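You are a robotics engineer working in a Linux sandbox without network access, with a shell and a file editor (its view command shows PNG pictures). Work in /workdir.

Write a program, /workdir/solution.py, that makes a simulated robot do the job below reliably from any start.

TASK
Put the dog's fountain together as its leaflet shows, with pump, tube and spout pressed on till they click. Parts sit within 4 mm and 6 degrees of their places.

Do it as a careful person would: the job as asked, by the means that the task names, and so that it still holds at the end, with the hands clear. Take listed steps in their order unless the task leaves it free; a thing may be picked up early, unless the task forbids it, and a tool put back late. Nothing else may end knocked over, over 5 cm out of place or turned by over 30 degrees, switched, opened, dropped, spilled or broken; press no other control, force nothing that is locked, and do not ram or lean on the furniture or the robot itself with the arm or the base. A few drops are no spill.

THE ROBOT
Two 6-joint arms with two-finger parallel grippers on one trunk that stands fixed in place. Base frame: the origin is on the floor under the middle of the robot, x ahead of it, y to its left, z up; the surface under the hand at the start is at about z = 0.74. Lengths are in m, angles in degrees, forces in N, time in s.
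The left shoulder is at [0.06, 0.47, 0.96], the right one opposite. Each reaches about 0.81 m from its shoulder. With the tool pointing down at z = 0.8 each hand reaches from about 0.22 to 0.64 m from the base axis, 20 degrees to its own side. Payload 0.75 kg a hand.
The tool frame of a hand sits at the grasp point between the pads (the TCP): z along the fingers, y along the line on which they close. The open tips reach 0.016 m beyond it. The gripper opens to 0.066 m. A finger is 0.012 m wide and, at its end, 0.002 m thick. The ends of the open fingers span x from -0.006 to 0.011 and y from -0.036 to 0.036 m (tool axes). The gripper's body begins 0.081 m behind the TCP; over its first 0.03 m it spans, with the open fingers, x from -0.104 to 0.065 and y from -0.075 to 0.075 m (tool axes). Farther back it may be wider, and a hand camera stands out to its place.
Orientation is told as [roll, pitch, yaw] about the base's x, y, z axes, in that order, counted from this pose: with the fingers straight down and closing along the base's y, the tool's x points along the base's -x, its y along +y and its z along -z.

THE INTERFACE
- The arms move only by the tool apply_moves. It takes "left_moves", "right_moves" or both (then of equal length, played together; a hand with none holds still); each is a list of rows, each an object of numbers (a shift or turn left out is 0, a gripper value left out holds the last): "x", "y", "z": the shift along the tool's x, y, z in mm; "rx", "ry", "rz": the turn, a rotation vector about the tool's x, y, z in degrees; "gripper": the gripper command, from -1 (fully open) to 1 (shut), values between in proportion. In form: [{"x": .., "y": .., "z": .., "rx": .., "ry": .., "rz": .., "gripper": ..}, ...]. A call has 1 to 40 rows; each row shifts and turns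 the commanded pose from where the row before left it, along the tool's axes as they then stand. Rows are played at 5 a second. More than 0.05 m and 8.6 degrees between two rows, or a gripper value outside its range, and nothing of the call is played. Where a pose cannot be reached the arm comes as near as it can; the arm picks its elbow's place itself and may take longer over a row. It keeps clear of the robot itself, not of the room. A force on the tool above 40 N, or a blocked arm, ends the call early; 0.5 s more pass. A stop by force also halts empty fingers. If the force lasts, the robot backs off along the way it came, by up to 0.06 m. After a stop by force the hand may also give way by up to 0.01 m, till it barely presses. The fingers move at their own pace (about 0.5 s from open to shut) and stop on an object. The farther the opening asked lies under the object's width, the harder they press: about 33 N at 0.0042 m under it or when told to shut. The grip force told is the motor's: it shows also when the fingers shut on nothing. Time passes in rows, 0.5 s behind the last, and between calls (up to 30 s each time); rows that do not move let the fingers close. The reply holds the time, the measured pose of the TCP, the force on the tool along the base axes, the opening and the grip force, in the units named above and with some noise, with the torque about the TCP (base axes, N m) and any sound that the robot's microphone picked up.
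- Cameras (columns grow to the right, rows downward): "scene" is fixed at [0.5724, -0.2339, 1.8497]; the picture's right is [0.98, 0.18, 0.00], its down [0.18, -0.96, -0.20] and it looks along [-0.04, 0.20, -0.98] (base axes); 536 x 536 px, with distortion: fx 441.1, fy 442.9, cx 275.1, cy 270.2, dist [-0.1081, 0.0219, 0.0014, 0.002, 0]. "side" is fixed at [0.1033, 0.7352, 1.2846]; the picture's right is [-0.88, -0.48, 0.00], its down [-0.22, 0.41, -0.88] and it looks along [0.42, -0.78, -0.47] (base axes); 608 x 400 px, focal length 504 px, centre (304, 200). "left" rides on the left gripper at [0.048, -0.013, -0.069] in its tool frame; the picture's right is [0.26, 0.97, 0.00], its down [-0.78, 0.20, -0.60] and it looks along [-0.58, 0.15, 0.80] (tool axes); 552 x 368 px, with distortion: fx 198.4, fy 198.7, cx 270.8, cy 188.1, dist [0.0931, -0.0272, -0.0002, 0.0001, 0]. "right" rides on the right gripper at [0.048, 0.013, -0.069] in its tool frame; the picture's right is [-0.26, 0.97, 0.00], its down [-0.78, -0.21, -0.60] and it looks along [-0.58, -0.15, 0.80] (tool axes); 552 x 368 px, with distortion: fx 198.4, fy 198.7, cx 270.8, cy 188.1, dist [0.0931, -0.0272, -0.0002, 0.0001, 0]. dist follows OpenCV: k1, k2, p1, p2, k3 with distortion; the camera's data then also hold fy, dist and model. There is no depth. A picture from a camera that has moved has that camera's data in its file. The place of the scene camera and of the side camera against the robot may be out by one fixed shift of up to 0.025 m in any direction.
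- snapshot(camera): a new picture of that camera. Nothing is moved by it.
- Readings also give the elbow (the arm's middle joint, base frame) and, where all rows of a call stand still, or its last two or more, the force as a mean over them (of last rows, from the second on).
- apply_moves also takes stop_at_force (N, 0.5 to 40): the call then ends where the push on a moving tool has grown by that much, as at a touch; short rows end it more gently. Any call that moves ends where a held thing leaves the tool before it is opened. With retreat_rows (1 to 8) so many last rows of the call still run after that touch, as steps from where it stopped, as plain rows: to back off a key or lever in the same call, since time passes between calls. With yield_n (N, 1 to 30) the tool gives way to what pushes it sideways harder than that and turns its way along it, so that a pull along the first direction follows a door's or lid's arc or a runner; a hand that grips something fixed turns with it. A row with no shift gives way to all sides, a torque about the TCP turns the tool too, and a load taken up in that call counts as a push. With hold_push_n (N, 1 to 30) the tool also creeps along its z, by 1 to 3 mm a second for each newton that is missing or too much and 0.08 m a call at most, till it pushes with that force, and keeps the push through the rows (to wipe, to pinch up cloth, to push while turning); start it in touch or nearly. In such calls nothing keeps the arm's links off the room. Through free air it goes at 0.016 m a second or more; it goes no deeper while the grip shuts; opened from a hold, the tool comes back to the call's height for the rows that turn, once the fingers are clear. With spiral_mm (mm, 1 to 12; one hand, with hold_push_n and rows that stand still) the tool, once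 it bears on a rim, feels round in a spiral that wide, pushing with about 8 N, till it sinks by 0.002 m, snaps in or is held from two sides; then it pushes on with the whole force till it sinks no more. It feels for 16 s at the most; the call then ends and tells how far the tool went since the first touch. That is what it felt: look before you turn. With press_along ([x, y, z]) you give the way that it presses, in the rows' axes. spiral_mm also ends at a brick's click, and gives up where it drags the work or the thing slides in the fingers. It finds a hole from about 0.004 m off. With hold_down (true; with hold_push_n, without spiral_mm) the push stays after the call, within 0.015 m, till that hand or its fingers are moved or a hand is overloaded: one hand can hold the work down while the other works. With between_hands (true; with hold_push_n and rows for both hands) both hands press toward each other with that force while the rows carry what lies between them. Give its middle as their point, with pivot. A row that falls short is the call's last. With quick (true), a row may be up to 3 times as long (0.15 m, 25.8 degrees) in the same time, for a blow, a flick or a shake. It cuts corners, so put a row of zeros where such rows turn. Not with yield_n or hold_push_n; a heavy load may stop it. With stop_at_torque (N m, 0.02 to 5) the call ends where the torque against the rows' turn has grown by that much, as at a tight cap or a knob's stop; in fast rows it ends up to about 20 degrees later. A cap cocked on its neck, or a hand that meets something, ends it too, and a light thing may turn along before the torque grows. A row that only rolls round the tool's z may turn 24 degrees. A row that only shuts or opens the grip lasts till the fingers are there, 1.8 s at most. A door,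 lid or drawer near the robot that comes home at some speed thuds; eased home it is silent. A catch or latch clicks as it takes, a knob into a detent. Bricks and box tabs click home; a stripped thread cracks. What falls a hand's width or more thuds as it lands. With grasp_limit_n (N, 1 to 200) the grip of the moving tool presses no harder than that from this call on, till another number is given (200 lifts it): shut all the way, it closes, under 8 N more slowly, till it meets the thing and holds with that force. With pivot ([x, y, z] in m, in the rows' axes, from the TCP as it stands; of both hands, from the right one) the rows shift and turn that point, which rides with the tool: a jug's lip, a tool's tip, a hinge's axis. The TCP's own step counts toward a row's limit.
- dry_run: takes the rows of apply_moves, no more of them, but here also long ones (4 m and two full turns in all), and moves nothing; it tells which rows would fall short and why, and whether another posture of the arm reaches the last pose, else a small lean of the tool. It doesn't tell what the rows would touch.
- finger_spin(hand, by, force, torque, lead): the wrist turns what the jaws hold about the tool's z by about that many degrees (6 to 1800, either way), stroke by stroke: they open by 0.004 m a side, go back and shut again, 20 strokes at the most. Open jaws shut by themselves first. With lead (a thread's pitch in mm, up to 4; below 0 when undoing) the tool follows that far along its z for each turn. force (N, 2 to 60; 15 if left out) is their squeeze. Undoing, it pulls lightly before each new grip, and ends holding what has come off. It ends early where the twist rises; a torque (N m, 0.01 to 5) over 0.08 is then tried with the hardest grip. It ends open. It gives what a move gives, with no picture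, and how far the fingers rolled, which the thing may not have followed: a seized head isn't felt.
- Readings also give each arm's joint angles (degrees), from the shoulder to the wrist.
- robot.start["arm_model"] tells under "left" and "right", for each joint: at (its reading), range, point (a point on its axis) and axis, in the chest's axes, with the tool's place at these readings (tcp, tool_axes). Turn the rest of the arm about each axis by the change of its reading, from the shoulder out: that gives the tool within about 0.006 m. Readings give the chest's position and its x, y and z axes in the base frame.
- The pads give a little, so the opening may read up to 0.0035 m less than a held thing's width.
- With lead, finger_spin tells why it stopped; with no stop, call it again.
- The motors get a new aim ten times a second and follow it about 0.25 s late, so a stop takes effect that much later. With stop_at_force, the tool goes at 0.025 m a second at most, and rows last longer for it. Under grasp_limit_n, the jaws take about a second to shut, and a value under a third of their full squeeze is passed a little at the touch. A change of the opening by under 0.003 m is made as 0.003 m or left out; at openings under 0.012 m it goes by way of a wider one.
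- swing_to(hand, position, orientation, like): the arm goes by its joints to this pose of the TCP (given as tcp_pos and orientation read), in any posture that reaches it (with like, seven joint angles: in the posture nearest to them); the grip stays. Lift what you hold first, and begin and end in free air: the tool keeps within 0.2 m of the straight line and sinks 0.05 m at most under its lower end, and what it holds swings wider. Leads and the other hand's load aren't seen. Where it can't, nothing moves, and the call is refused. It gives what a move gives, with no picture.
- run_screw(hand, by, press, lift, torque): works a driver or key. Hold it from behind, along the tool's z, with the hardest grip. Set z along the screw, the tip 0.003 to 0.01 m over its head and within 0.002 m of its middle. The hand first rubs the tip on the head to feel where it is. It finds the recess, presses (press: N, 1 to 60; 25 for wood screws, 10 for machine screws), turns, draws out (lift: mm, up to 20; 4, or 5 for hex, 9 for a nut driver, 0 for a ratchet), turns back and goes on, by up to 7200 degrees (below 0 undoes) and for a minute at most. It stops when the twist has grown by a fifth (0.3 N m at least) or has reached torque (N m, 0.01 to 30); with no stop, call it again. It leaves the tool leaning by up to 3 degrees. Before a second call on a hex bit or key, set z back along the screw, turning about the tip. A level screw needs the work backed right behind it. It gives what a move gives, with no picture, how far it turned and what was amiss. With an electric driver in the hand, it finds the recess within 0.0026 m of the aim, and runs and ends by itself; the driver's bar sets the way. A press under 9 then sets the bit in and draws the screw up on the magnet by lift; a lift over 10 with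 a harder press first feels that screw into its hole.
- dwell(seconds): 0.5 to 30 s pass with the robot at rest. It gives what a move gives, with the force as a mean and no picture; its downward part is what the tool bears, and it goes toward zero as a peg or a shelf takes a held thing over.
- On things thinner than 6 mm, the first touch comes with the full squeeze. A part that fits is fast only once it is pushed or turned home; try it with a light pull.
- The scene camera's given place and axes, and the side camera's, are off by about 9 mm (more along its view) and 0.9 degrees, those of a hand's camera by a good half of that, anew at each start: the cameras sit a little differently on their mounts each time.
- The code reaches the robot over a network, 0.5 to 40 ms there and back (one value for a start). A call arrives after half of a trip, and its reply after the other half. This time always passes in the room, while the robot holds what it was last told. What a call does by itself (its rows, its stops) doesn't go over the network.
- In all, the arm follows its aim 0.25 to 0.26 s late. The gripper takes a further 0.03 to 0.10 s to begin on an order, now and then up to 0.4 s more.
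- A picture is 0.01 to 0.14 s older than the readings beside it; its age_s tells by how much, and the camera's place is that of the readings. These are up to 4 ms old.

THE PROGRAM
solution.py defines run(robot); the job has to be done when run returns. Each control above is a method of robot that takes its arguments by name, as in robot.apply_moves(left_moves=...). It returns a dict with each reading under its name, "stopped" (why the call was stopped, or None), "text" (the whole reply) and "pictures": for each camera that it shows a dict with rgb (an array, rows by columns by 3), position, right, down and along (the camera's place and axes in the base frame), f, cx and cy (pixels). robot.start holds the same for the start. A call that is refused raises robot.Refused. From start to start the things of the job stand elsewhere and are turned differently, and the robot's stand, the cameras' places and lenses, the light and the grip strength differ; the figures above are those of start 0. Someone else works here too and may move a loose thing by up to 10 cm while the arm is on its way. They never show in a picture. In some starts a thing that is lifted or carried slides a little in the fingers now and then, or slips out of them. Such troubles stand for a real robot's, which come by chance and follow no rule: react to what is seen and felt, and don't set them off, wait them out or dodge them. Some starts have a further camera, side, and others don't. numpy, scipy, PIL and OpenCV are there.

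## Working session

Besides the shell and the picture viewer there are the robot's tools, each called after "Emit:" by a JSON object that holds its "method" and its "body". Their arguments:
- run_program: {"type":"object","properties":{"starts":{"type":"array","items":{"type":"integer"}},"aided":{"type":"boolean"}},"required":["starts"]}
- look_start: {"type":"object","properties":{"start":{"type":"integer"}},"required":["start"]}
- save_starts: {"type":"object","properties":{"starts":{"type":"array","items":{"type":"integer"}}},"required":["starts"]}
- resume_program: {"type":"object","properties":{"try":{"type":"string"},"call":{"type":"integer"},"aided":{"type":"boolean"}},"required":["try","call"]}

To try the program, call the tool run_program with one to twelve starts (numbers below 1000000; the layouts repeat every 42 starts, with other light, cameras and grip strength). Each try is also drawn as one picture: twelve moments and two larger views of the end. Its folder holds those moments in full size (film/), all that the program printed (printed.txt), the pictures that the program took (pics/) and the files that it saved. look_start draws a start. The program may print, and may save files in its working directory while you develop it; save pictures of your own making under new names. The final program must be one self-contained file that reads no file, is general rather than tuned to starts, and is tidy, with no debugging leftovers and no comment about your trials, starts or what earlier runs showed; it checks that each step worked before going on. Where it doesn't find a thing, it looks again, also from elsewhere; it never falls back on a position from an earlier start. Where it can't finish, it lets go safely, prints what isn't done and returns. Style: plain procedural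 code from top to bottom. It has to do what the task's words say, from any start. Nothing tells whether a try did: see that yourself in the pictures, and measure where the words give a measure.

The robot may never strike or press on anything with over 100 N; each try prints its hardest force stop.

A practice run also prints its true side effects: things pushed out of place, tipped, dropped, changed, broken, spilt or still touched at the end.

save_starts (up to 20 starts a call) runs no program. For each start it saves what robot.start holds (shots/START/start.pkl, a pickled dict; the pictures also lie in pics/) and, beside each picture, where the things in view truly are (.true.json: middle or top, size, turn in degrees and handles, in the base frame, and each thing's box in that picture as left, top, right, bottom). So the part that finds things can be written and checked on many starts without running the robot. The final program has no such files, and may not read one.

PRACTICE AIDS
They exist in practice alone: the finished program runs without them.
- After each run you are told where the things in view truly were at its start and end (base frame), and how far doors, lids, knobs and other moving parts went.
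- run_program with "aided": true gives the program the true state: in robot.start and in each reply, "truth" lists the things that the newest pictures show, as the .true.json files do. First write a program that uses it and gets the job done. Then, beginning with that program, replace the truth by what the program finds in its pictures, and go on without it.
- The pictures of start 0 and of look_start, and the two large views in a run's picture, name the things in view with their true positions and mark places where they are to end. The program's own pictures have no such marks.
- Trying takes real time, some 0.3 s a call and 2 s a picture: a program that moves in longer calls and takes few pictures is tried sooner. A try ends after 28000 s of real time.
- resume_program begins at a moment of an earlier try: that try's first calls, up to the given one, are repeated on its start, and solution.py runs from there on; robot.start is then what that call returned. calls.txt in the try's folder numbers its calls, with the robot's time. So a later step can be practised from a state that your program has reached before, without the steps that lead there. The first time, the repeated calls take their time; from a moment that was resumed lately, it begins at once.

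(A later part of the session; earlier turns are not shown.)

Emit:
{"method": "run_program", "body": {"starts": [368,285,316,255,257,263,269,310,254,272,279,292]}}

```text
start 368: the program ran to its end; ended at 835 s after 567 calls; force stops 0; side effects: none; picture: runs/076_start368/film.png
truly, at the start (base frame, m): fountain basin middle [0.628, -0.116, 0.787], turned 79.0 degrees; foam ring middle [0.356, -0.227, 0.761], turned -85.0 degrees; filter tray middle [0.593, 0.222, 0.762], turned -131.0 degrees; carbon filter middle [0.409, 0.218, 0.757], turned -178.0 degrees; carbon filter middle [0.381, 0.073, 0.757], turned -150.0 degrees; drinking plate middle [0.563, -0.425, 0.762], turned -55.0 degrees; water pump middle [0.453, 0.018, 0.77], turned -89.0 degrees; riser tube middle [0.413, -0.207, 0.788], turned -90.0 degrees; spout cap middle [0.329, -0.364, 0.758], turned 153.0 degrees; beige work board middle [0.513, -0.123, 0.749], turned -90.0 degrees
truly, at the end (base frame, m): fountain basin middle [0.417, -0.035, 0.787], turned 28.0 degrees; foam ring middle [0.416, -0.034, 0.772], turned -157.0 degrees; filter tray middle [0.417, -0.036, 0.808], turned -152.0 degrees; carbon filter middle [0.368, -0.063, 0.807], turned -161.0 degrees; carbon filter middle [0.467, -0.011, 0.807], turned -63.0 degrees; drinking plate middle [0.417, -0.035, 0.83], turned 27.0 degrees; water pump middle [0.417, -0.035, 0.776], turned -121.0 degrees; riser tube middle [0.417, -0.035, 0.824], turned -127.0 degrees; spout cap middle [0.417, -0.035, 0.864], turned -45.0 degrees; folded blue shorts middle [0.462, 0.645, 0.764], turned -89.0 degrees; folded grey shorts middle [0.454, 0.642, 0.748], turned -91.0 degrees
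Trouble: the plate is not where it was.
The fountain is put together.

start 285: the program ran to its end; ended at 655 s after 535 calls; force stops 0; side effects: none; picture: runs/076_start285/film.png
truly, at the start (base frame, m): fountain basin middle [0.551, 0.033, 0.787], turned -93.0 degrees; foam ring middle [0.537, -0.172, 0.761], turned -22.0 degrees; filter tray middle [0.575, 0.28, 0.762], turned 17.0 degrees; carbon filter middle [0.395, 0.312, 0.757], turned -46.0 degrees; carbon filter middle [0.394, 0.199, 0.757], turned 25.0 degrees; drinking plate middle [0.557, -0.363, 0.762], turned -162.0 degrees; water pump middle [0.406, 0.076, 0.77], turned -90.0 degrees; riser tube middle [0.407, -0.099, 0.788], turned -90.0 degrees; spout cap middle [0.349, -0.256, 0.763], turned 71.0 degrees; beige work board middle [0.507, -0.014, 0.749], turned -90.0 degrees
truly, at the end (base frame, m): fountain basin middle [0.417, 0.04, 0.787], turned -71.0 degrees; foam ring middle [0.417, 0.04, 0.772], turned 65.0 degrees; filter tray middle [0.417, 0.039, 0.808], turned -70.0 degrees; carbon filter middle [0.4, 0.092, 0.807], turned -77.0 degrees; carbon filter middle [0.437, -0.014, 0.807], turned 25.0 degrees; drinking plate middle [0.418, 0.041, 0.83], turned -71.0 degrees; water pump middle [0.417, 0.04, 0.776], turned -111.0 degrees; riser tube middle [0.417, 0.04, 0.824], turned -47.0 degrees; spout cap middle [0.417, 0.04, 0.864], turned 69.0 degrees; folded blue shorts middle [0.462, 0.695, 0.764], turned -89.0 degrees; folded grey shorts middle [0.454, 0.692, 0.748], turned -91.0 degrees
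The fountain is put together.

start 316: the program ran to its end; ended at 793 s after 556 calls; force stops 0; side effects: none; picture: runs/076_start316/film.png
truly, at the start (base frame, m): fountain basin middle [0.582, -0.199, 0.787], turned -12.0 degrees; foam ring middle [0.388, -0.43, 0.761], turned -160.0 degrees; filter tray middle [0.592, 0.183, 0.762], turned 126.0 degrees; carbon filter middle [0.43, 0.243, 0.757], turned 62.0 degrees; carbon filter middle [0.393, 0.102, 0.757], turned -151.0 degrees; drinking plate middle [0.581, -0.43, 0.762], turned 144.0 degrees; water pump middle [0.458, -0.04, 0.77], turned 35.0 degrees; riser tube middle [0.393, -0.241, 0.788], turned -91.0 degrees; spout cap middle [0.314, -0.18, 0.758], turned 156.0 degrees; beige work board middle [0.495, -0.158, 0.749], turned -91.0 degrees
truly, at the end (base frame, m): fountain basin middle [0.379, -0.031, 0.787], turned 2.0 degrees; foam ring middle [0.38, -0.032, 0.772], turned -129.0 degrees; filter tray middle [0.38, -0.032, 0.808], turned -177.0 degrees; carbon filter middle [0.436, -0.03, 0.807], turned 70.0 degrees; carbon filter middle [0.325, -0.036, 0.807], turned -150.0 degrees; drinking plate middle [0.38, -0.032, 0.83], turned -178.0 degrees; water pump middle [0.379, -0.031, 0.776], turned 39.0 degrees; riser tube middle [0.379, -0.031, 0.824], turned -70.0 degrees; spout cap middle [0.379, -0.031, 0.864], turned -151.0 degrees; folded blue shorts middle [0.462, 0.545, 0.764], turned -89.0 degrees; folded grey shorts middle [0.454, 0.542, 0.748], turned -91.0 degrees
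truly, parts that move: laundry light switch turns from -7 (shut) to 7 (open) degrees: 7 at the start, 7 to 7 on the way, 7 at the end
The fountain is put together.

start 255: the program ran to its end; ended at 599 s after 474 calls; force stops 0; side effects: none; picture: runs/076_start255/film.png
truly, at the start (base frame, m): fountain basin middle [0.471, 0.09, 0.787], turned -176.0 degrees; foam ring middle [0.358, -0.219, 0.761], turned 164.0 degrees; filter tray middle [0.586, 0.273, 0.762], turned -175.0 degrees; carbon filter middle [0.413, 0.405, 0.757], turned -120.0 degrees; carbon filter middle [0.336, 0.241, 0.757], turned -88.0 degrees; drinking plate middle [0.566, -0.172, 0.762], turned 143.0 degrees; water pump middle [0.502, 0.396, 0.77], turned -150.0 degrees; riser tube middle [0.368, -0.012, 0.788], turned -89.0 degrees; spout cap middle [0.313, -0.097, 0.763], turned 52.0 degrees; beige work board middle [0.466, 0.075, 0.749], turned -89.0 degrees; folded blue shorts middle [0.462, 0.745, 0.764], turned -89.0 degrees; folded grey shorts middle [0.454, 0.742, 0.748], turned -91.0 degrees
truly, at the end (base frame, m): fountain basin middle [0.362, 0.097, 0.787], turned -158.0 degrees; foam ring middle [0.363, 0.097, 0.772], turned -85.0 degrees; filter tray middle [0.363, 0.097, 0.808], turned -159.0 degrees; carbon filter middle [0.417, 0.117, 0.807], turned -137.0 degrees; carbon filter middle [0.312, 0.077, 0.807], turned -76.0 degrees; drinking plate middle [0.362, 0.098, 0.83], turned -159.0 degrees; water pump middle [0.362, 0.097, 0.776], turned -167.0 degrees; riser tube middle [0.362, 0.097, 0.824], turned -6.0 degrees; spout cap middle [0.362, 0.097, 0.864], turned 54.0 degrees; folded blue shorts middle [0.462, 0.745, 0.764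], turned -89.0 degrees; folded grey shorts middle [0.454, 0.742, 0.748], turned -91.0 degrees
The fountain is put together.

start 257: the program ran to its end; ended at 552 s after 436 calls; force stops 0; side effects: none; picture: runs/076_start257/film.png
truly, at the start (base frame, m): fountain basin middle [0.533, 0.062, 0.787], turned 10.0 degrees; foam ring middle [0.365, -0.211, 0.761], turned 69.0 degrees; filter tray middle [0.549, 0.272, 0.762], turned -155.0 degrees; carbon filter middle [0.348, 0.305, 0.757], turned -112.0 degrees; carbon filter middle [0.34, 0.163, 0.757], turned -122.0 degrees; drinking plate middle [0.547, -0.248, 0.762], turned 177.0 degrees; water pump middle [0.329, 0.401, 0.77], turned -76.0 degrees; riser tube middle [0.331, -0.092, 0.788], turned -89.0 degrees; spout cap middle [0.521, -0.105, 0.763], turned 155.0 degrees; beige work board middle [0.43, -0.005, 0.749], turned -89.0 degrees
truly, at the end (base frame, m): fountain basin middle [0.352, 0.027, 0.787], turned 12.0 degrees; foam ring middle [0.353, 0.028, 0.772], turned 95.0 degrees; filter tray middle [0.352, 0.027, 0.808], turned -169.0 degrees; carbon filter middle [0.298, 0.015, 0.807], turned -117.0 degrees; carbon filter middle [0.407, 0.038, 0.807], turned -101.0 degrees; drinking plate middle [0.353, 0.028, 0.83], turned -168.0 degrees; water pump middle [0.352, 0.027, 0.776], turned -114.0 degrees; riser tube middle [0.352, 0.027, 0.824], turned -97.0 degrees; spout cap middle [0.352, 0.027, 0.864], turned 178.0 degrees; folded blue shorts middle [0.412, 0.745, 0.764], turned -89.0 degrees; folded grey shorts middle [0.404, 0.742, 0.748], turned -91.0 degrees
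The fountain is put together.

start 263: the program ran to its end; ended at 635 s after 500 calls; force stops 0; side effects: none; picture: runs/076_start263/film.png
truly, at the start (base frame, m): fountain basin middle [0.501, 0.025, 0.787], turned -14.0 degrees; foam ring middle [0.295, 0.035, 0.761], turned -114.0 degrees; filter tray middle [0.499, 0.282, 0.762], turned -173.0 degrees; carbon filter middle [0.34, 0.408, 0.757], turned -171.0 degrees; carbon filter middle [0.298, 0.286, 0.757], turned 13.0 degrees; drinking plate middle [0.518, -0.243, 0.762], turned -15.0 degrees; water pump middle [0.342, 0.143, 0.77], turned 150.0 degrees; riser tube middle [0.322, -0.048, 0.788], turned -91.0 degrees; spout cap middle [0.327, -0.211, 0.763], turned 20.0 degrees; beige work board middle [0.423, 0.036, 0.749], turned -91.0 degrees; dog fountain leaflet middle [0.761, -0.069, 0.873], turned -90.0 degrees
truly, at the end (base frame, m): fountain basin middle [0.381, 0.047, 0.787], turned -13.0 degrees; foam ring middle [0.381, 0.047, 0.772], turned -70.0 degrees; filter tray middle [0.381, 0.046, 0.808], turned 166.0 degrees; carbon filter middle [0.327, 0.059, 0.807], turned 165.0 degrees; carbon filter middle [0.436, 0.033, 0.807], turned 0.0 degrees; drinking plate middle [0.382, 0.048, 0.83], turned -13.0 degrees; water pump middle [0.381, 0.047, 0.776], turned 175.0 degrees; riser tube middle [0.381, 0.047, 0.824], turned -57.0 degrees; spout cap middle [0.381, 0.047, 0.864], turned 36.0 degrees; folded blue shorts middle [0.412, 0.745, 0.764], turned -89.0 degrees; folded grey shorts middle [0.404, 0.742, 0.748], turned -91.0 degrees
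Trouble: the tray is not where it was.
The fountain is put together.

start 269: the program ran to its end; ended at 616 s after 506 calls; force stops 0; side effects: none; picture: runs/076_start269/film.png
truly, at the start (base frame, m): fountain basin middle [0.555, -0.079, 0.787], turned 106.0 degrees; foam ring middle [0.286, -0.272, 0.761], turned 51.0 degrees; filter tray middle [0.552, 0.192, 0.762], turned 43.0 degrees; carbon filter middle [0.326, 0.25, 0.757], turned -111.0 degrees; carbon filter middle [0.376, 0.136, 0.757], turned -53.0 degrees; drinking plate middle [0.536, -0.398, 0.762], turned -159.0 degrees; water pump middle [0.356, 0.007, 0.77], turned -179.0 degrees; riser tube middle [0.325, -0.199, 0.788], turned -90.0 degrees; spout cap middle [0.268, -0.391, 0.763], turned -50.0 degrees; beige work board middle [0.425, -0.114, 0.749], turned -90.0 degrees
truly, at the end (base frame, m): fountain basin middle [0.321, -0.029, 0.787], turned 81.0 degrees; foam ring middle [0.322, -0.029, 0.772], turned 7.0 degrees; filter tray middle [0.322, -0.029, 0.808], turned 80.0 degrees; carbon filter middle [0.332, 0.025, 0.807], turned -130.0 degrees; carbon filter middle [0.314, -0.085, 0.807], turned -71.0 degrees; drinking plate middle [0.321, -0.029, 0.83], turned -99.0 degrees; water pump middle [0.321, -0.029, 0.776], turned 140.0 degrees; riser tube middle [0.321, -0.029, 0.824], turned -121.0 degrees; spout cap middle [0.321, -0.029, 0.864], turned -18.0 degrees; folded blue shorts middle [0.412, 0.595, 0.764], turned -89.0 degrees; folded grey shorts middle [0.404, 0.592, 0.748], turned -91.0 degrees
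The fountain is put together.

start 310: the program ran to its end; ended at 627 s after 498 calls; force stops 0; side effects: none; picture: runs/076_start310/film.png
truly, at the start (base frame, m): fountain basin middle [0.539, 0.003, 0.787], turned 172.0 degrees; foam ring middle [0.271, 0.168, 0.76], turned 0.0 degrees; filter tray middle [0.558, 0.304, 0.762], turned -5.0 degrees; carbon filter middle [0.397, 0.357, 0.757], turned 175.0 degrees; carbon filter middle [0.523, 0.161, 0.757], turned 109.0 degrees; drinking plate middle [0.528, -0.308, 0.762], turned -104.0 degrees; water pump middle [0.363, 0.17, 0.77], turned 106.0 degrees; riser tube middle [0.334, -0.037, 0.788], turned -92.0 degrees; spout cap middle [0.374, -0.18, 0.763], turned 146.0 degrees; beige work board middle [0.436, 0.045, 0.749], turned -92.0 degrees
truly, at the end (base frame, m): fountain basin middle [0.348, 0.081, 0.787], turned -164.0 degrees; foam ring middle [0.349, 0.08, 0.772], turned 118.0 degrees; filter tray middle [0.349, 0.08, 0.808], turned 16.0 degrees; carbon filter middle [0.404, 0.096, 0.807], turned 161.0 degrees; carbon filter middle [0.296, 0.065, 0.807], turned 91.0 degrees; drinking plate middle [0.349, 0.082, 0.83], turned 16.0 degrees; water pump middle [0.348, 0.081, 0.776], turned 128.0 degrees; riser tube middle [0.348, 0.081, 0.824], turned 1.0 degrees; spout cap middle [0.348, 0.081, 0.864], turned 173.0 degrees; folded blue shorts middle [0.412, 0.745, 0.764], turned -89.0 degrees; folded grey shorts middle [0.404, 0.742, 0.748], turned -91.0 degrees
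truly, parts that move: laundry light switch turns from -7 (shut) to 7 (open) degrees: 7 at the start, 7 to 7 on the way, 7 at the end
The fountain is put together.

start 254: the program ran to its end; ended at 634 s after 514 calls; force stops 0; side effects: none; picture: runs/076_start254/film.png
truly, at the start (base frame, m): fountain basin middle [0.637, -0.204, 0.787], turned 109.0 degrees; foam ring middle [0.373, -0.387, 0.761], turned 24.0 degrees; filter tray middle [0.642, 0.173, 0.762], turned 29.0 degrees; carbon filter middle [0.545, 0.002, 0.757], turned -64.0 degrees; carbon filter middle [0.464, 0.141, 0.757], turned 141.0 degrees; drinking plate middle [0.611, -0.484, 0.762], turned 99.0 degrees; water pump middle [0.427, -0.033, 0.77], turned 149.0 degrees; riser tube middle [0.428, -0.231, 0.788], turned -95.0 degrees; spout cap middle [0.367, -0.21, 0.763], turned -107.0 degrees; beige work board middle [0.535, -0.155, 0.749], turned -95.0 degrees
truly, at the end (base frame, m): fountain basin middle [0.583, -0.226, 0.787], turned 108.0 degrees; foam ring middle [0.584, -0.226, 0.772], turned 31.0 degrees; filter tray middle [0.582, -0.226, 0.808], turned -71.0 degrees; carbon filter middle [0.564, -0.172, 0.807], turned -15.0 degrees; carbon filter middle [0.6, -0.279, 0.807], turned 60.0 degrees; drinking plate middle [0.584, -0.225, 0.83], turned 108.0 degrees; water pump middle [0.583, -0.226, 0.776], turned 118.0 degrees; riser tube middle [0.583, -0.226, 0.824], turned -96.0 degrees; spout cap middle [0.583, -0.226, 0.864], turned -127.0 degrees; folded blue shorts middle [0.512, 0.595, 0.764], turned -89.0 degrees; folded grey shorts middle [0.504, 0.592, 0.748], turned -91.0 degrees
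The fountain is put together.

start 272: the program ran to its end; ended at 645 s after 530 calls; force stops 0; side effects: none; picture: runs/076_start272/film.png
truly, at the start (base frame, m): fountain basin middle [0.584, 0.078, 0.787], turned 15.0 degrees; foam ring middle [0.346, 0.027, 0.761], turned -101.0 degrees; filter tray middle [0.568, 0.369, 0.762], turned -87.0 degrees; carbon filter middle [0.421, 0.362, 0.757], turned 92.0 degrees; carbon filter middle [0.402, 0.248, 0.757], turned 138.0 degrees; drinking plate middle [0.601, -0.318, 0.762], turned -166.0 degrees; water pump middle [0.421, 0.147, 0.77], turned -13.0 degrees; riser tube middle [0.406, -0.073, 0.788], turned -93.0 degrees; spout cap middle [0.34, -0.267, 0.763], turned 120.0 degrees; beige work board middle [0.51, 0.008, 0.749], turned -93.0 degrees
truly, at the end (base frame, m): fountain basin middle [0.41, 0.042, 0.787], turned 10.0 degrees; foam ring middle [0.41, 0.041, 0.772], turned -35.0 degrees; filter tray middle [0.411, 0.041, 0.808], turned -170.0 degrees; carbon filter middle [0.356, 0.031, 0.807], turned 82.0 degrees; carbon filter middle [0.467, 0.05, 0.807], turned 138.0 degrees; drinking plate middle [0.411, 0.043, 0.83], turned -169.0 degrees; water pump middle [0.41, 0.042, 0.776], turned 18.0 degrees; riser tube middle [0.41, 0.042, 0.824], turned -45.0 degrees; spout cap middle [0.41, 0.042, 0.864], turned 121.0 degrees; folded blue shorts middle [0.462, 0.745, 0.764], turned -89.0 degrees; folded grey shorts middle [0.454, 0.742, 0.748], turned -91.0 degrees
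The fountain is put together.

start 279: the program ran to its end; ended at 574 s after 464 calls; force stops 0; side effects: none; picture: runs/076_start279/film.png
truly, at the start (base frame, m): fountain basin middle [0.587, -0.099, 0.787], turned 5.0 degrees; foam ring middle [0.425, -0.27, 0.761], turned 152.0 degrees; filter tray middle [0.608, 0.119, 0.762], turned 12.0 degrees; carbon filter middle [0.579, 0.288, 0.757], turned 56.0 degrees; carbon filter middle [0.423, 0.172, 0.757], turned 68.0 degrees; drinking plate middle [0.566, -0.331, 0.762], turned -93.0 degrees; water pump middle [0.463, 0.307, 0.77], turned -176.0 degrees; riser tube middle [0.402, -0.151, 0.788], turned -93.0 degrees; spout cap middle [0.377, -0.359, 0.763], turned -115.0 degrees; beige work board middle [0.506, -0.071, 0.749], turned -93.0 degrees
truly, at the end (base frame, m): fountain basin middle [0.38, -0.018, 0.787], turned -27.0 degrees; foam ring middle [0.38, -0.018, 0.772], turned 156.0 degrees; filter tray middle [0.381, -0.019, 0.808], turned -28.0 degrees; carbon filter middle [0.332, 0.006, 0.807], turned 51.0 degrees; carbon filter middle [0.431, -0.046, 0.807], turned 51.0 degrees; drinking plate middle [0.381, -0.017, 0.83], turned -27.0 degrees; water pump middle [0.38, -0.018, 0.776], turned 146.0 degrees; riser tube middle [0.38, -0.018, 0.824], turned -92.0 degrees; spout cap middle [0.38, -0.018, 0.864], turned -82.0 degrees; folded blue shorts middle [0.462, 0.645, 0.764], turned -89.0 degrees; folded grey shorts middle [0.454, 0.642, 0.748], turned -91.0 degrees
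truly, parts that move: laundry light switch turns from -7 (shut) to 7 (open) degrees: 7 at the start, 7 to 7 on the way, 7 at the end
The fountain is put together.

start 292: the program ran to its end; ended at 608 s after 483 calls; force stops 0; side effects: none; picture: runs/076_start292/film.png
truly, at the start (base frame, m): fountain basin middle [0.465, -0.041, 0.787], turned -89.0 degrees; foam ring middle [0.313, -0.054, 0.761], turned 1.0 degrees; filter tray middle [0.489, 0.197, 0.762], turned 97.0 degrees; carbon filter middle [0.337, 0.297, 0.757], turned 167.0 degrees; carbon filter middle [0.305, 0.189, 0.757], turned 135.0 degrees; drinking plate middle [0.538, -0.289, 0.762], turned 53.0 degrees; water pump middle [0.339, 0.091, 0.77], turned 129.0 degrees; riser tube middle [0.322, -0.129, 0.788], turned -89.0 degrees; spout cap middle [0.366, -0.248, 0.763], turned 58.0 degrees; beige work board middle [0.42, -0.042, 0.749], turned -89.0 degrees
truly, at the end (base frame, m): fountain basin middle [0.347, 0.001, 0.787], turned -120.0 degrees; foam ring middle [0.347, 0.001, 0.772], turned -53.0 degrees; filter tray middle [0.347, -0.001, 0.808], turned 61.0 degrees; carbon filter middle [0.32, -0.05, 0.807], turned 126.0 degrees; carbon filter middle [0.375, 0.047, 0.807], turned 116.0 degrees; drinking plate middle [0.347, 0.001, 0.83], turned 61.0 degrees; water pump middle [0.347, 0.001, 0.776], turned 138.0 degrees; riser tube middle [0.347, 0.001, 0.824], turned -136.0 degrees; spout cap middle [0.347, 0.001, 0.864], turned 79.0 degrees; folded blue shorts middle [0.412, 0.695, 0.764], turned -89.0 degrees; folded grey shorts middle [0.404, 0.692, 0.748], turned -91.0 degrees
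The fountain is put together.
```

View /workdir/runs/076_start368/film.png

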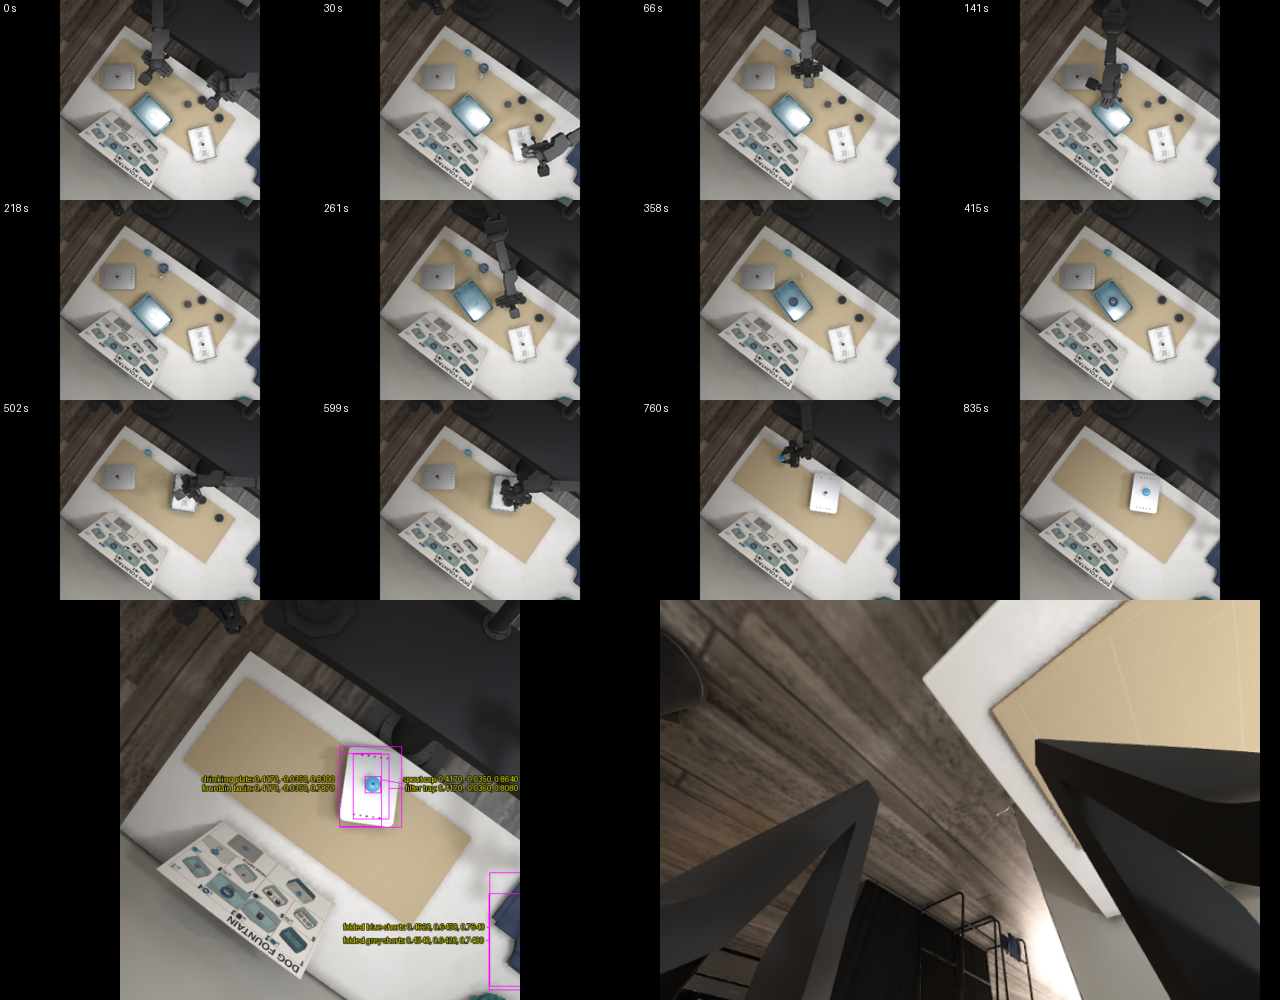

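```bash
cd /workdir; ls runs/076_start368; for d in runs/076_*; do echo $d: $(cat $d/printed.txt | tr '\n' '|'); done
```

```text
calls.txt
film
film.png
pics
printed.txt
solution.py
runs/076_start254: The fountain is put together.|
runs/076_start255: The fountain is put together.|
runs/076_start257: The fountain is put together.|
runs/076_start263: Trouble: the tray is not where it was.|The fountain is put together.|
runs/076_start269: The fountain is put together.|
runs/076_start272: The fountain is put together.|
runs/076_start279: The fountain is put together.|
runs/076_start285: The fountain is put together.|
runs/076_start292: The fountain is put together.|
runs/076_start310: The fountain is put together.|
runs/076_start316: The fountain is put together.|
runs/076_start368: Trouble: the plate is not where it was.|The fountain is put together.|
```

Emit:
{"method": "run_program", "body": {"starts": [420,421,424,426,427,428,429,430,432,433,434,435]}}

```text
start 420: the program ran to its end; ended at 637 s after 531 calls; force stops 0; side effects: none; picture: runs/077_start420/film.png
truly, at the start (base frame, m): fountain basin middle [0.563, -0.058, 0.787], turned -107.0 degrees; foam ring middle [0.33, -0.198, 0.761], turned 147.0 degrees; filter tray middle [0.608, 0.203, 0.762], turned 133.0 degrees; carbon filter middle [0.443, 0.308, 0.757], turned -114.0 degrees; carbon filter middle [0.383, 0.138, 0.757], turned -155.0 degrees; drinking plate middle [0.609, -0.341, 0.762], turned -114.0 degrees; water pump middle [0.388, 0.044, 0.77], turned -92.0 degrees; riser tube middle [0.381, -0.131, 0.788], turned -92.0 degrees; spout cap middle [0.435, -0.269, 0.763], turned 14.0 degrees; beige work board middle [0.484, -0.05, 0.749], turned -92.0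 degrees
truly, at the end (base frame, m): fountain basin middle [0.405, 0.008, 0.787], turned -55.0 degrees; foam ring middle [0.405, 0.008, 0.772], turned -169.0 degrees; filter tray middle [0.406, 0.007, 0.808], turned 125.0 degrees; carbon filter middle [0.375, 0.053, 0.807], turned -118.0 degrees; carbon filter middle [0.439, -0.039, 0.807], turned -170.0 degrees; drinking plate middle [0.406, 0.008, 0.83], turned -55.0 degrees; water pump middle [0.405, 0.008, 0.776], turned -66.0 degrees; riser tube middle [0.405, 0.008, 0.824], turned -21.0 degrees; spout cap middle [0.405, 0.008, 0.864], turned 41.0 degrees; folded blue shorts middle [0.462, 0.645, 0.764], turned -89.0 degrees; folded grey shorts middle [0.454, 0.642, 0.748], turned -91.0 degrees
The fountain is put together.

start 421: the program ran to its end; ended at 662 s after 551 calls; force stops 0; side effects: none; picture: runs/077_start421/film.png
truly, at the start (base frame, m): fountain basin middle [0.551, 0.023, 0.787], turned -94.0 degrees; foam ring middle [0.535, -0.191, 0.761], turned 159.0 degrees; filter tray middle [0.555, 0.233, 0.762], turned -13.0 degrees; carbon filter middle [0.394, 0.32, 0.757], turned -143.0 degrees; carbon filter middle [0.393, 0.208, 0.757], turned 16.0 degrees; drinking plate middle [0.579, -0.374, 0.762], turned -62.0 degrees; water pump middle [0.376, 0.106, 0.77], turned -132.0 degrees; riser tube middle [0.38, -0.108, 0.788], turned -91.0 degrees; spout cap middle [0.357, -0.296, 0.763], turned 141.0 degrees; beige work board middle [0.481, -0.024, 0.749], turned -91.0 degrees
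truly, at the end (base frame, m): fountain basin middle [0.362, 0.046, 0.787], turned -111.0 degrees; foam ring middle [0.362, 0.046, 0.772], turned -151.0 degrees; filter tray middle [0.363, 0.044, 0.808], turned -111.0 degrees; carbon filter middle [0.344, -0.009, 0.807], turned 176.0 degrees; carbon filter middle [0.383, 0.096, 0.807], turned 44.0 degrees; drinking plate middle [0.363, 0.046, 0.83], turned 69.0 degrees; water pump middle [0.362, 0.046, 0.776], turned -102.0 degrees; riser tube middle [0.362, 0.046, 0.824], turned -110.0 degrees; spout cap middle [0.362, 0.046, 0.864], turned 170.0 degrees; folded blue shorts middle [0.462, 0.745, 0.764], turned -89.0 degrees; folded grey shorts middle [0.454, 0.742, 0.748], turned -91.0 degrees
Trouble: the right arm stopped in row 1 (right hand): the held thing left the tool; the commanded pose is now the measured one.
The fountain is put together.

start 424: the program ran to its end; ended at 683 s after 561 calls; force stops 0; side effects: none; picture: runs/077_start424/film.png
truly, at the start (base frame, m): fountain basin middle [0.558, -0.011, 0.787], turned 78.0 degrees; foam ring middle [0.342, -0.011, 0.761], turned -55.0 degrees; filter tray middle [0.596, 0.277, 0.762], turned 163.0 degrees; carbon filter middle [0.443, 0.321, 0.757], turned 97.0 degrees; carbon filter middle [0.379, 0.129, 0.757], turned -6.0 degrees; drinking plate middle [0.558, -0.301, 0.762], turned -117.0 degrees; water pump middle [0.464, 0.151, 0.77], turned -68.0 degrees; riser tube middle [0.37, -0.095, 0.788], turned -93.0 degrees; spout cap middle [0.314, -0.196, 0.763], turned 55.0 degrees; beige work board middle [0.474, -0.015, 0.749], turned -93.0 degrees
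truly, at the end (base frame, m): fountain basin middle [0.46, -0.033, 0.787], turned 96.0 degrees; foam ring middle [0.46, -0.032, 0.772], turned -61.0 degrees; filter tray middle [0.461, -0.034, 0.808], turned 95.0 degrees; carbon filter middle [0.456, 0.021, 0.807], turned 73.0 degrees; carbon filter middle [0.466, -0.09, 0.807], turned 81.0 degrees; drinking plate middle [0.461, -0.032, 0.83], turned -84.0 degrees; water pump middle [0.46, -0.033, 0.776], turned -40.0 degrees; riser tube middle [0.46, -0.033, 0.824], turned -57.0 degrees; spout cap middle [0.46, -0.033, 0.864], turned 62.0 degrees; folded blue shorts middle [0.462, 0.745, 0.764], turned -89.0 degrees; folded grey shorts middle [0.454, 0.742, 0.748], turned -91.0 degrees
The fountain is put together.

start 426: the program ran to its end; ended at 497 s after 416 calls; force stops 0; side effects: none; picture: runs/077_start426/film.png
truly, at the start (base frame, m): fountain basin middle [0.603, -0.22, 0.787], turned -171.0 degrees; foam ring middle [0.406, -0.562, 0.761], turned 131.0 degrees; filter tray middle [0.567, 0.004, 0.762], turned -153.0 degrees; carbon filter middle [0.36, 0.054, 0.757], turned -53.0 degrees; carbon filter middle [0.336, -0.057, 0.757], turned -44.0 degrees; drinking plate middle [0.571, -0.529, 0.762], turned 108.0 degrees; water pump middle [0.34, -0.176, 0.77], turned 115.0 degrees; riser tube middle [0.369, -0.364, 0.788], turned -89.0 degrees; spout cap middle [0.326, -0.306, 0.763], turned 180.0 degrees; beige work board middle [0.469, -0.278, 0.749], turned -89.0 degrees
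truly, at the end (base frame, m): fountain basin middle [0.603, -0.22, 0.787], turned -171.0 degrees; foam ring middle [0.603, -0.219, 0.772], turned 152.0 degrees; filter tray middle [0.604, -0.221, 0.808], turned -171.0 degrees; carbon filter middle [0.66, -0.211, 0.807], turned -83.0 degrees; carbon filter middle [0.55, -0.229, 0.807], turned -74.0 degrees; drinking plate middle [0.605, -0.22, 0.83], turned -171.0 degrees; water pump middle [0.603, -0.22, 0.776], turned 83.0 degrees; riser tube middle [0.603, -0.22, 0.824], turned -80.0 degrees; spout cap middle [0.603, -0.22, 0.864], turned 160.0 degrees; folded blue shorts middle [0.462, 0.445, 0.764], turned -89.0 degrees; folded grey shorts middle [0.454, 0.442, 0.748], turned -91.0 degrees; beige work board middle [0.469, -0.278, 0.749], turned -89.0 degrees
The fountain is put together.

start 427: the program ran to its end; ended at 693 s after 543 calls; force stops 0; side effects: none; picture: runs/077_start427/film.png
truly, at the start (base frame, m): fountain basin middle [0.513, -0.177, 0.787], turned 84.0 degrees; foam ring middle [0.321, -0.015, 0.76], turned -96.0 degrees; filter tray middle [0.583, 0.215, 0.762], turned -94.0 degrees; carbon filter middle [0.414, 0.271, 0.757], turned -28.0 degrees; carbon filter middle [0.417, 0.034, 0.757], turned -36.0 degrees; drinking plate middle [0.525, -0.451, 0.762], turned 89.0 degrees; water pump middle [0.38, 0.112, 0.77], turned 21.0 degrees; riser tube middle [0.376, -0.22, 0.788], turned -94.0 degrees; spout cap middle [0.369, -0.115, 0.763], turned -98.0 degrees; beige work board middle [0.482, -0.142, 0.749], turned -94.0 degrees; dog fountain leaflet middle [0.799, -0.081, 0.873], turned -88.0 degrees
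truly, at the end (base frame, m): fountain basin middle [0.378, 0.035, 0.787], turned 138.0 degrees; foam ring middle [0.379, 0.035, 0.772], turned -71.0 degrees; filter tray middle [0.379, 0.034, 0.808], turned -42.0 degrees; carbon filter middle [0.421, -0.004, 0.807], turned -60.0 degrees; carbon filter middle [0.338, 0.07, 0.807], turned -29.0 degrees; drinking plate middle [0.379, 0.036, 0.83], turned 138.0 degrees; water pump middle [0.378, 0.035, 0.776], turned 101.0 degrees; riser tube middle [0.378, 0.035, 0.824], turned -34.0 degrees; spout cap middle [0.378, 0.035, 0.864], turned -80.0 degrees; folded blue shorts middle [0.462, 0.645, 0.764], turned -89.0 degrees; folded grey shorts middle [0.454, 0.642, 0.748], turned -91.0 degrees
The fountain is put together.

start 428: the program ran to its end; ended at 679 s after 556 calls; force stops 0; side effects: none; picture: runs/077_start428/film.png
truly, at the start (base frame, m): fountain basin middle [0.554, -0.013, 0.787], turned -10.0 degrees; foam ring middle [0.378, 0.075, 0.761], turned 28.0 degrees; filter tray middle [0.574, 0.325, 0.762], turned 76.0 degrees; carbon filter middle [0.357, 0.346, 0.757], turned -128.0 degrees; carbon filter middle [0.435, 0.195, 0.757], turned 71.0 degrees; drinking plate middle [0.531, -0.323, 0.762], turned 89.0 degrees; water pump middle [0.43, 0.342, 0.77], turned 1.0 degrees; riser tube middle [0.377, -0.097, 0.788], turned -89.0 degrees; spout cap middle [0.39, -0.168, 0.763], turned 136.0 degrees; beige work board middle [0.476, -0.01, 0.749], turned -89.0 degrees
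truly, at the end (base frame, m): fountain basin middle [0.36, 0.024, 0.787], turned 2.0 degrees; foam ring middle [0.361, 0.024, 0.772], turned -50.0 degrees; filter tray middle [0.361, 0.024, 0.808], turned 2.0 degrees; carbon filter middle [0.305, 0.021, 0.807], turned -155.0 degrees; carbon filter middle [0.418, 0.025, 0.807], turned 73.0 degrees; drinking plate middle [0.36, 0.025, 0.83], turned -179.0 degrees; water pump middle [0.36, 0.024, 0.776], turned 14.0 degrees; riser tube middle [0.36, 0.024, 0.824], turned -62.0 degrees; spout cap middle [0.36, 0.024, 0.864], turned 154.0 degrees; folded blue shorts middle [0.412, 0.745, 0.764], turned -89.0 degrees; folded grey shorts middle [0.404, 0.742, 0.748], turned -91.0 degrees
truly, parts that move: laundry light switch turns from -7 (shut) to 7 (open) degrees: 7 at the start, 7 to 7 on the way, 7 at the end
The fountain is put together.

start 429: the program ran to its end; ended at 637 s after 494 calls; force stops 0; side effects: none; picture: runs/077_start429/film.png
truly, at the start (base frame, m): fountain basin middle [0.586, -0.07, 0.787], turned -146.0 degrees; foam ring middle [0.363, -0.106, 0.761], turned 3.0 degrees; filter tray middle [0.576, 0.202, 0.762], turned 151.0 degrees; carbon filter middle [0.367, 0.301, 0.757], turned -40.0 degrees; carbon filter middle [0.375, 0.092, 0.757], turned 176.0 degrees; drinking plate middle [0.538, -0.286, 0.762], turned -178.0 degrees; water pump middle [0.385, 0.025, 0.77], turned -70.0 degrees; riser tube middle [0.369, -0.162, 0.788], turned -89.0 degrees; spout cap middle [0.346, -0.214, 0.763], turned 76.0 degrees; beige work board middle [0.468, -0.075, 0.749], turned -89.0 degrees
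truly, at the end (base frame, m): fountain basin middle [0.411, -0.017, 0.787], turned -170.0 degrees; foam ring middle [0.41, -0.017, 0.772], turned 47.0 degrees; filter tray middle [0.412, -0.015, 0.808], turned -170.0 degrees; carbon filter middle [0.467, -0.005, 0.807], turned -9.0 degrees; carbon filter middle [0.357, -0.026, 0.807], turned -154.0 degrees; drinking plate middle [0.411, -0.016, 0.83], turned -170.0 degrees; water pump middle [0.411, -0.017, 0.776], turned -70.0 degrees; riser tube middle [0.411, -0.017, 0.824], turned -87.0 degrees; spout cap middle [0.411, -0.017, 0.864], turned 85.0 degrees; folded blue shorts middle [0.462, 0.645, 0.764], turned -89.0 degrees; folded grey shorts middle [0.454, 0.642, 0.748], turned -91.0 degrees
Trouble: the left arm stopped in row 4 (left hand): the held thing left the tool; the commanded pose is now the measured one.
The fountain is put together.

start 430: the program ran to its end; ended at 582 s after 470 calls; force stops 0; side effects: none; picture: runs/077_start430/film.png
truly, at the start (base frame, m): fountain basin middle [0.524, -0.013, 0.787], turned -9.0 degrees; foam ring middle [0.336, -0.025, 0.761], turned 73.0 degrees; filter tray middle [0.511, 0.251, 0.762], turned 142.0 degrees; carbon filter middle [0.289, 0.338, 0.757], turned -35.0 degrees; carbon filter middle [0.33, 0.241, 0.757], turned -96.0 degrees; drinking plate middle [0.552, -0.308, 0.762], turned 60.0 degrees; water pump middle [0.304, 0.151, 0.77], turned 107.0 degrees; riser tube middle [0.321, -0.125, 0.788], turned -90.0 degrees; spout cap middle [0.383, -0.304, 0.763], turned -16.0 degrees; beige work board middle [0.421, -0.04, 0.749], turned -90.0 degrees
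truly, at the end (base frame, m): fountain basin middle [0.369, 0.029, 0.787], turned -16.0 degrees; foam ring middle [0.368, 0.029, 0.772], turned 149.0 degrees; filter tray middle [0.37, 0.027, 0.808], turned 165.0 degrees; carbon filter middle [0.425, 0.012, 0.807], turned -55.0 degrees; carbon filter middle [0.317, 0.042, 0.807], turned -112.0 degrees; drinking plate middle [0.37, 0.029, 0.83], turned 164.0 degrees; water pump middle [0.369, 0.029, 0.776], turned 128.0 degrees; riser tube middle [0.369, 0.029, 0.824], turned -56.0 degrees; spout cap middle [0.369, 0.029, 0.864], turned 10.0 degrees; folded blue shorts middle [0.412, 0.695, 0.764], turned -89.0 degrees; folded grey shorts middle [0.404, 0.692, 0.748], turned -91.0 degrees
The fountain is put together.

start 432: the program ran to its end; ended at 612 s after 513 calls; force stops 0; side effects: none; picture: runs/077_start432/film.png
truly, at the start (base frame, m): fountain basin middle [0.594, -0.04, 0.787], turned -165.0 degrees; foam ring middle [0.389, -0.013, 0.761], turned -88.0 degrees; filter tray middle [0.598, 0.243, 0.762], turned -44.0 degrees; carbon filter middle [0.413, 0.331, 0.757], turned -12.0 degrees; carbon filter middle [0.365, 0.171, 0.757], turned -125.0 degrees; drinking plate middle [0.61, -0.272, 0.762], turned 75.0 degrees; water pump middle [0.35, 0.089, 0.77], turned 74.0 degrees; riser tube middle [0.393, -0.098, 0.788], turned -88.0 degrees; spout cap middle [0.422, -0.229, 0.763], turned -70.0 degrees; beige work board middle [0.489, -0.009, 0.749], turned -88.0 degrees
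truly, at the end (base frame, m): fountain basin middle [0.429, 0.015, 0.787], turned 168.0 degrees; foam ring middle [0.429, 0.015, 0.772], turned -45.0 degrees; filter tray middle [0.429, 0.014, 0.808], turned -11.0 degrees; carbon filter middle [0.374, 0.024, 0.807], turned -53.0 degrees; carbon filter middle [0.484, 0.003, 0.807], turned -117.0 degrees; drinking plate middle [0.43, 0.016, 0.83], turned 169.0 degrees; water pump middle [0.429, 0.015, 0.776], turned 94.0 degrees; riser tube middle [0.429, 0.015, 0.824], turned -44.0 degrees; spout cap middle [0.429, 0.015, 0.864], turned -51.0 degrees; folded blue shorts middle [0.462, 0.695, 0.764], turned -89.0 degrees; folded grey shorts middle [0.454, 0.692, 0.748], turned -91.0 degrees
The fountain is put together.

start 433: the program ran to its end; ended at 711 s after 573 calls; force stops 0; side effects: none; picture: runs/077_start433/film.png
truly, at the start (base frame, m): fountain basin middle [0.604, 0.053, 0.787], turned -161.0 degrees; foam ring middle [0.532, -0.105, 0.761], turned -46.0 degrees; filter tray middle [0.602, 0.305, 0.762], turned 47.0 degrees; carbon filter middle [0.397, 0.313, 0.757], turned 149.0 degrees; carbon filter middle [0.375, 0.173, 0.757], turned -149.0 degrees; drinking plate middle [0.594, -0.313, 0.762], turned -63.0 degrees; water pump middle [0.371, 0.1, 0.77], turned -90.0 degrees; riser tube middle [0.371, -0.075, 0.788], turned -90.0 degrees; spout cap middle [0.345, -0.155, 0.763], turned -84.0 degrees; beige work board middle [0.471, 0.01, 0.749], turned -90.0 degrees
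truly, at the end (base frame, m): fountain basin middle [0.435, 0.013, 0.787], turned 139.0 degrees; foam ring middle [0.434, 0.013, 0.772], turned -51.0 degrees; filter tray middle [0.436, 0.013, 0.808], turned -42.0 degrees; carbon filter middle [0.396, 0.05, 0.807], turned -172.0 degrees; carbon filter middle [0.477, -0.025, 0.807], turned -159.0 degrees; drinking plate middle [0.437, 0.013, 0.83], turned -41.0 degrees; water pump middle [0.435, 0.013, 0.776], turned -153.0 degrees; riser tube middle [0.435, 0.013, 0.824], turned -95.0 degrees; spout cap middle [0.435, 0.013, 0.864], turned -84.0 degrees; folded blue shorts middle [0.462, 0.745, 0.764], turned -89.0 degrees; folded grey shorts middle [0.454, 0.742, 0.748], turned -91.0 degrees
The fountain is put together.

start 434: the program ran to its end; ended at 595 s after 491 calls; force stops 0; side effects: none; picture: runs/077_start434/film.png
truly, at the start (base frame, m): fountain basin middle [0.521, -0.113, 0.787], turned -114.0 degrees; foam ring middle [0.319, -0.08, 0.761], turned 51.0 degrees; filter tray middle [0.525, 0.146, 0.762], turned 17.0 degrees; carbon filter middle [0.332, 0.185, 0.757], turned -20.0 degrees; carbon filter middle [0.304, 0.065, 0.757], turned -75.0 degrees; drinking plate middle [0.495, -0.4, 0.762], turned 137.0 degrees; water pump middle [0.314, -0.007, 0.77], turned -90.0 degrees; riser tube middle [0.315, -0.182, 0.788], turned -90.0 degrees; spout cap middle [0.266, -0.368, 0.763], turned -4.0 degrees; beige work board middle [0.414, -0.097, 0.749], turned -90.0 degrees
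truly, at the end (base frame, m): fountain basin middle [0.369, -0.041, 0.787], turned -130.0 degrees; foam ring middle [0.369, -0.04, 0.772], turned 2.0 degrees; filter tray middle [0.37, -0.042, 0.808], turned 50.0 degrees; carbon filter middle [0.407, 0.0, 0.807], turned -49.0 degrees; carbon filter middle [0.335, -0.086, 0.807], turned -114.0 degrees; drinking plate middle [0.369, -0.041, 0.83], turned -130.0 degrees; water pump middle [0.369, -0.041, 0.776], turned -108.0 degrees; riser tube middle [0.369, -0.041, 0.824], turned -128.0 degrees; spout cap middle [0.369, -0.041, 0.864], turned 28.0 degrees; folded blue shorts middle [0.412, 0.595, 0.764], turned -89.0 degrees; folded grey shorts middle [0.404, 0.592, 0.748], turned -91.0 degrees
The fountain is put together.

start 435: the program ran to its end; ended at 560 s after 437 calls; force stops 0; side effects: none; picture: runs/077_start435/film.png
truly, at the start (base frame, m): fountain basin middle [0.55, 0.106, 0.787], turned -104.0 degrees; foam ring middle [0.33, 0.038, 0.761], turned -103.0 degrees; filter tray middle [0.523, 0.326, 0.762], turned 171.0 degrees; carbon filter middle [0.355, 0.375, 0.757], turned -93.0 degrees; carbon filter middle [0.304, 0.281, 0.757], turned 36.0 degrees; drinking plate middle [0.525, -0.172, 0.762], turned -29.0 degrees; water pump middle [0.323, 0.155, 0.77], turned -89.0 degrees; riser tube middle [0.325, -0.02, 0.788], turned -89.0 degrees; spout cap middle [0.318, -0.227, 0.763], turned 80.0 degrees; beige work board middle [0.424, 0.066, 0.749], turned -89.0 degrees
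truly, at the end (base frame, m): fountain basin middle [0.397, 0.05, 0.787], turned -57.0 degrees; foam ring middle [0.398, 0.05, 0.772], turned -8.0 degrees; filter tray middle [0.398, 0.05, 0.808], turned 123.0 degrees; carbon filter middle [0.367, 0.097, 0.807], turned -130.0 degrees; carbon filter middle [0.429, 0.004, 0.807], turned 20.0 degrees; drinking plate middle [0.398, 0.051, 0.83], turned -57.0 degrees; water pump middle [0.397, 0.05, 0.776], turned -23.0 degrees; riser tube middle [0.397, 0.05, 0.824], turned -10.0 degrees; spout cap middle [0.397, 0.05, 0.864], turned 74.0 degrees; folded blue shorts middle [0.412, 0.795, 0.764], turned -89.0 degrees; folded grey shorts middle [0.404, 0.792, 0.748], turned -91.0 degrees
The fountain is put together.
```

```bash
cd /workdir; for s in 421 429; do echo == $s; grep -n -i "left the tool" runs/077_start$s/calls.txt | cut -c1-260; head -3 runs/077_start$s/calls.txt | cut -c1-200; done
```

```text
== 421
1 0.8 s swing_to
2 3.9 s apply_moves
3 4.6 s swing_to
== 429
1 0.8 s swing_to
2 3.9 s apply_moves
3 4.7 s swing_to
```

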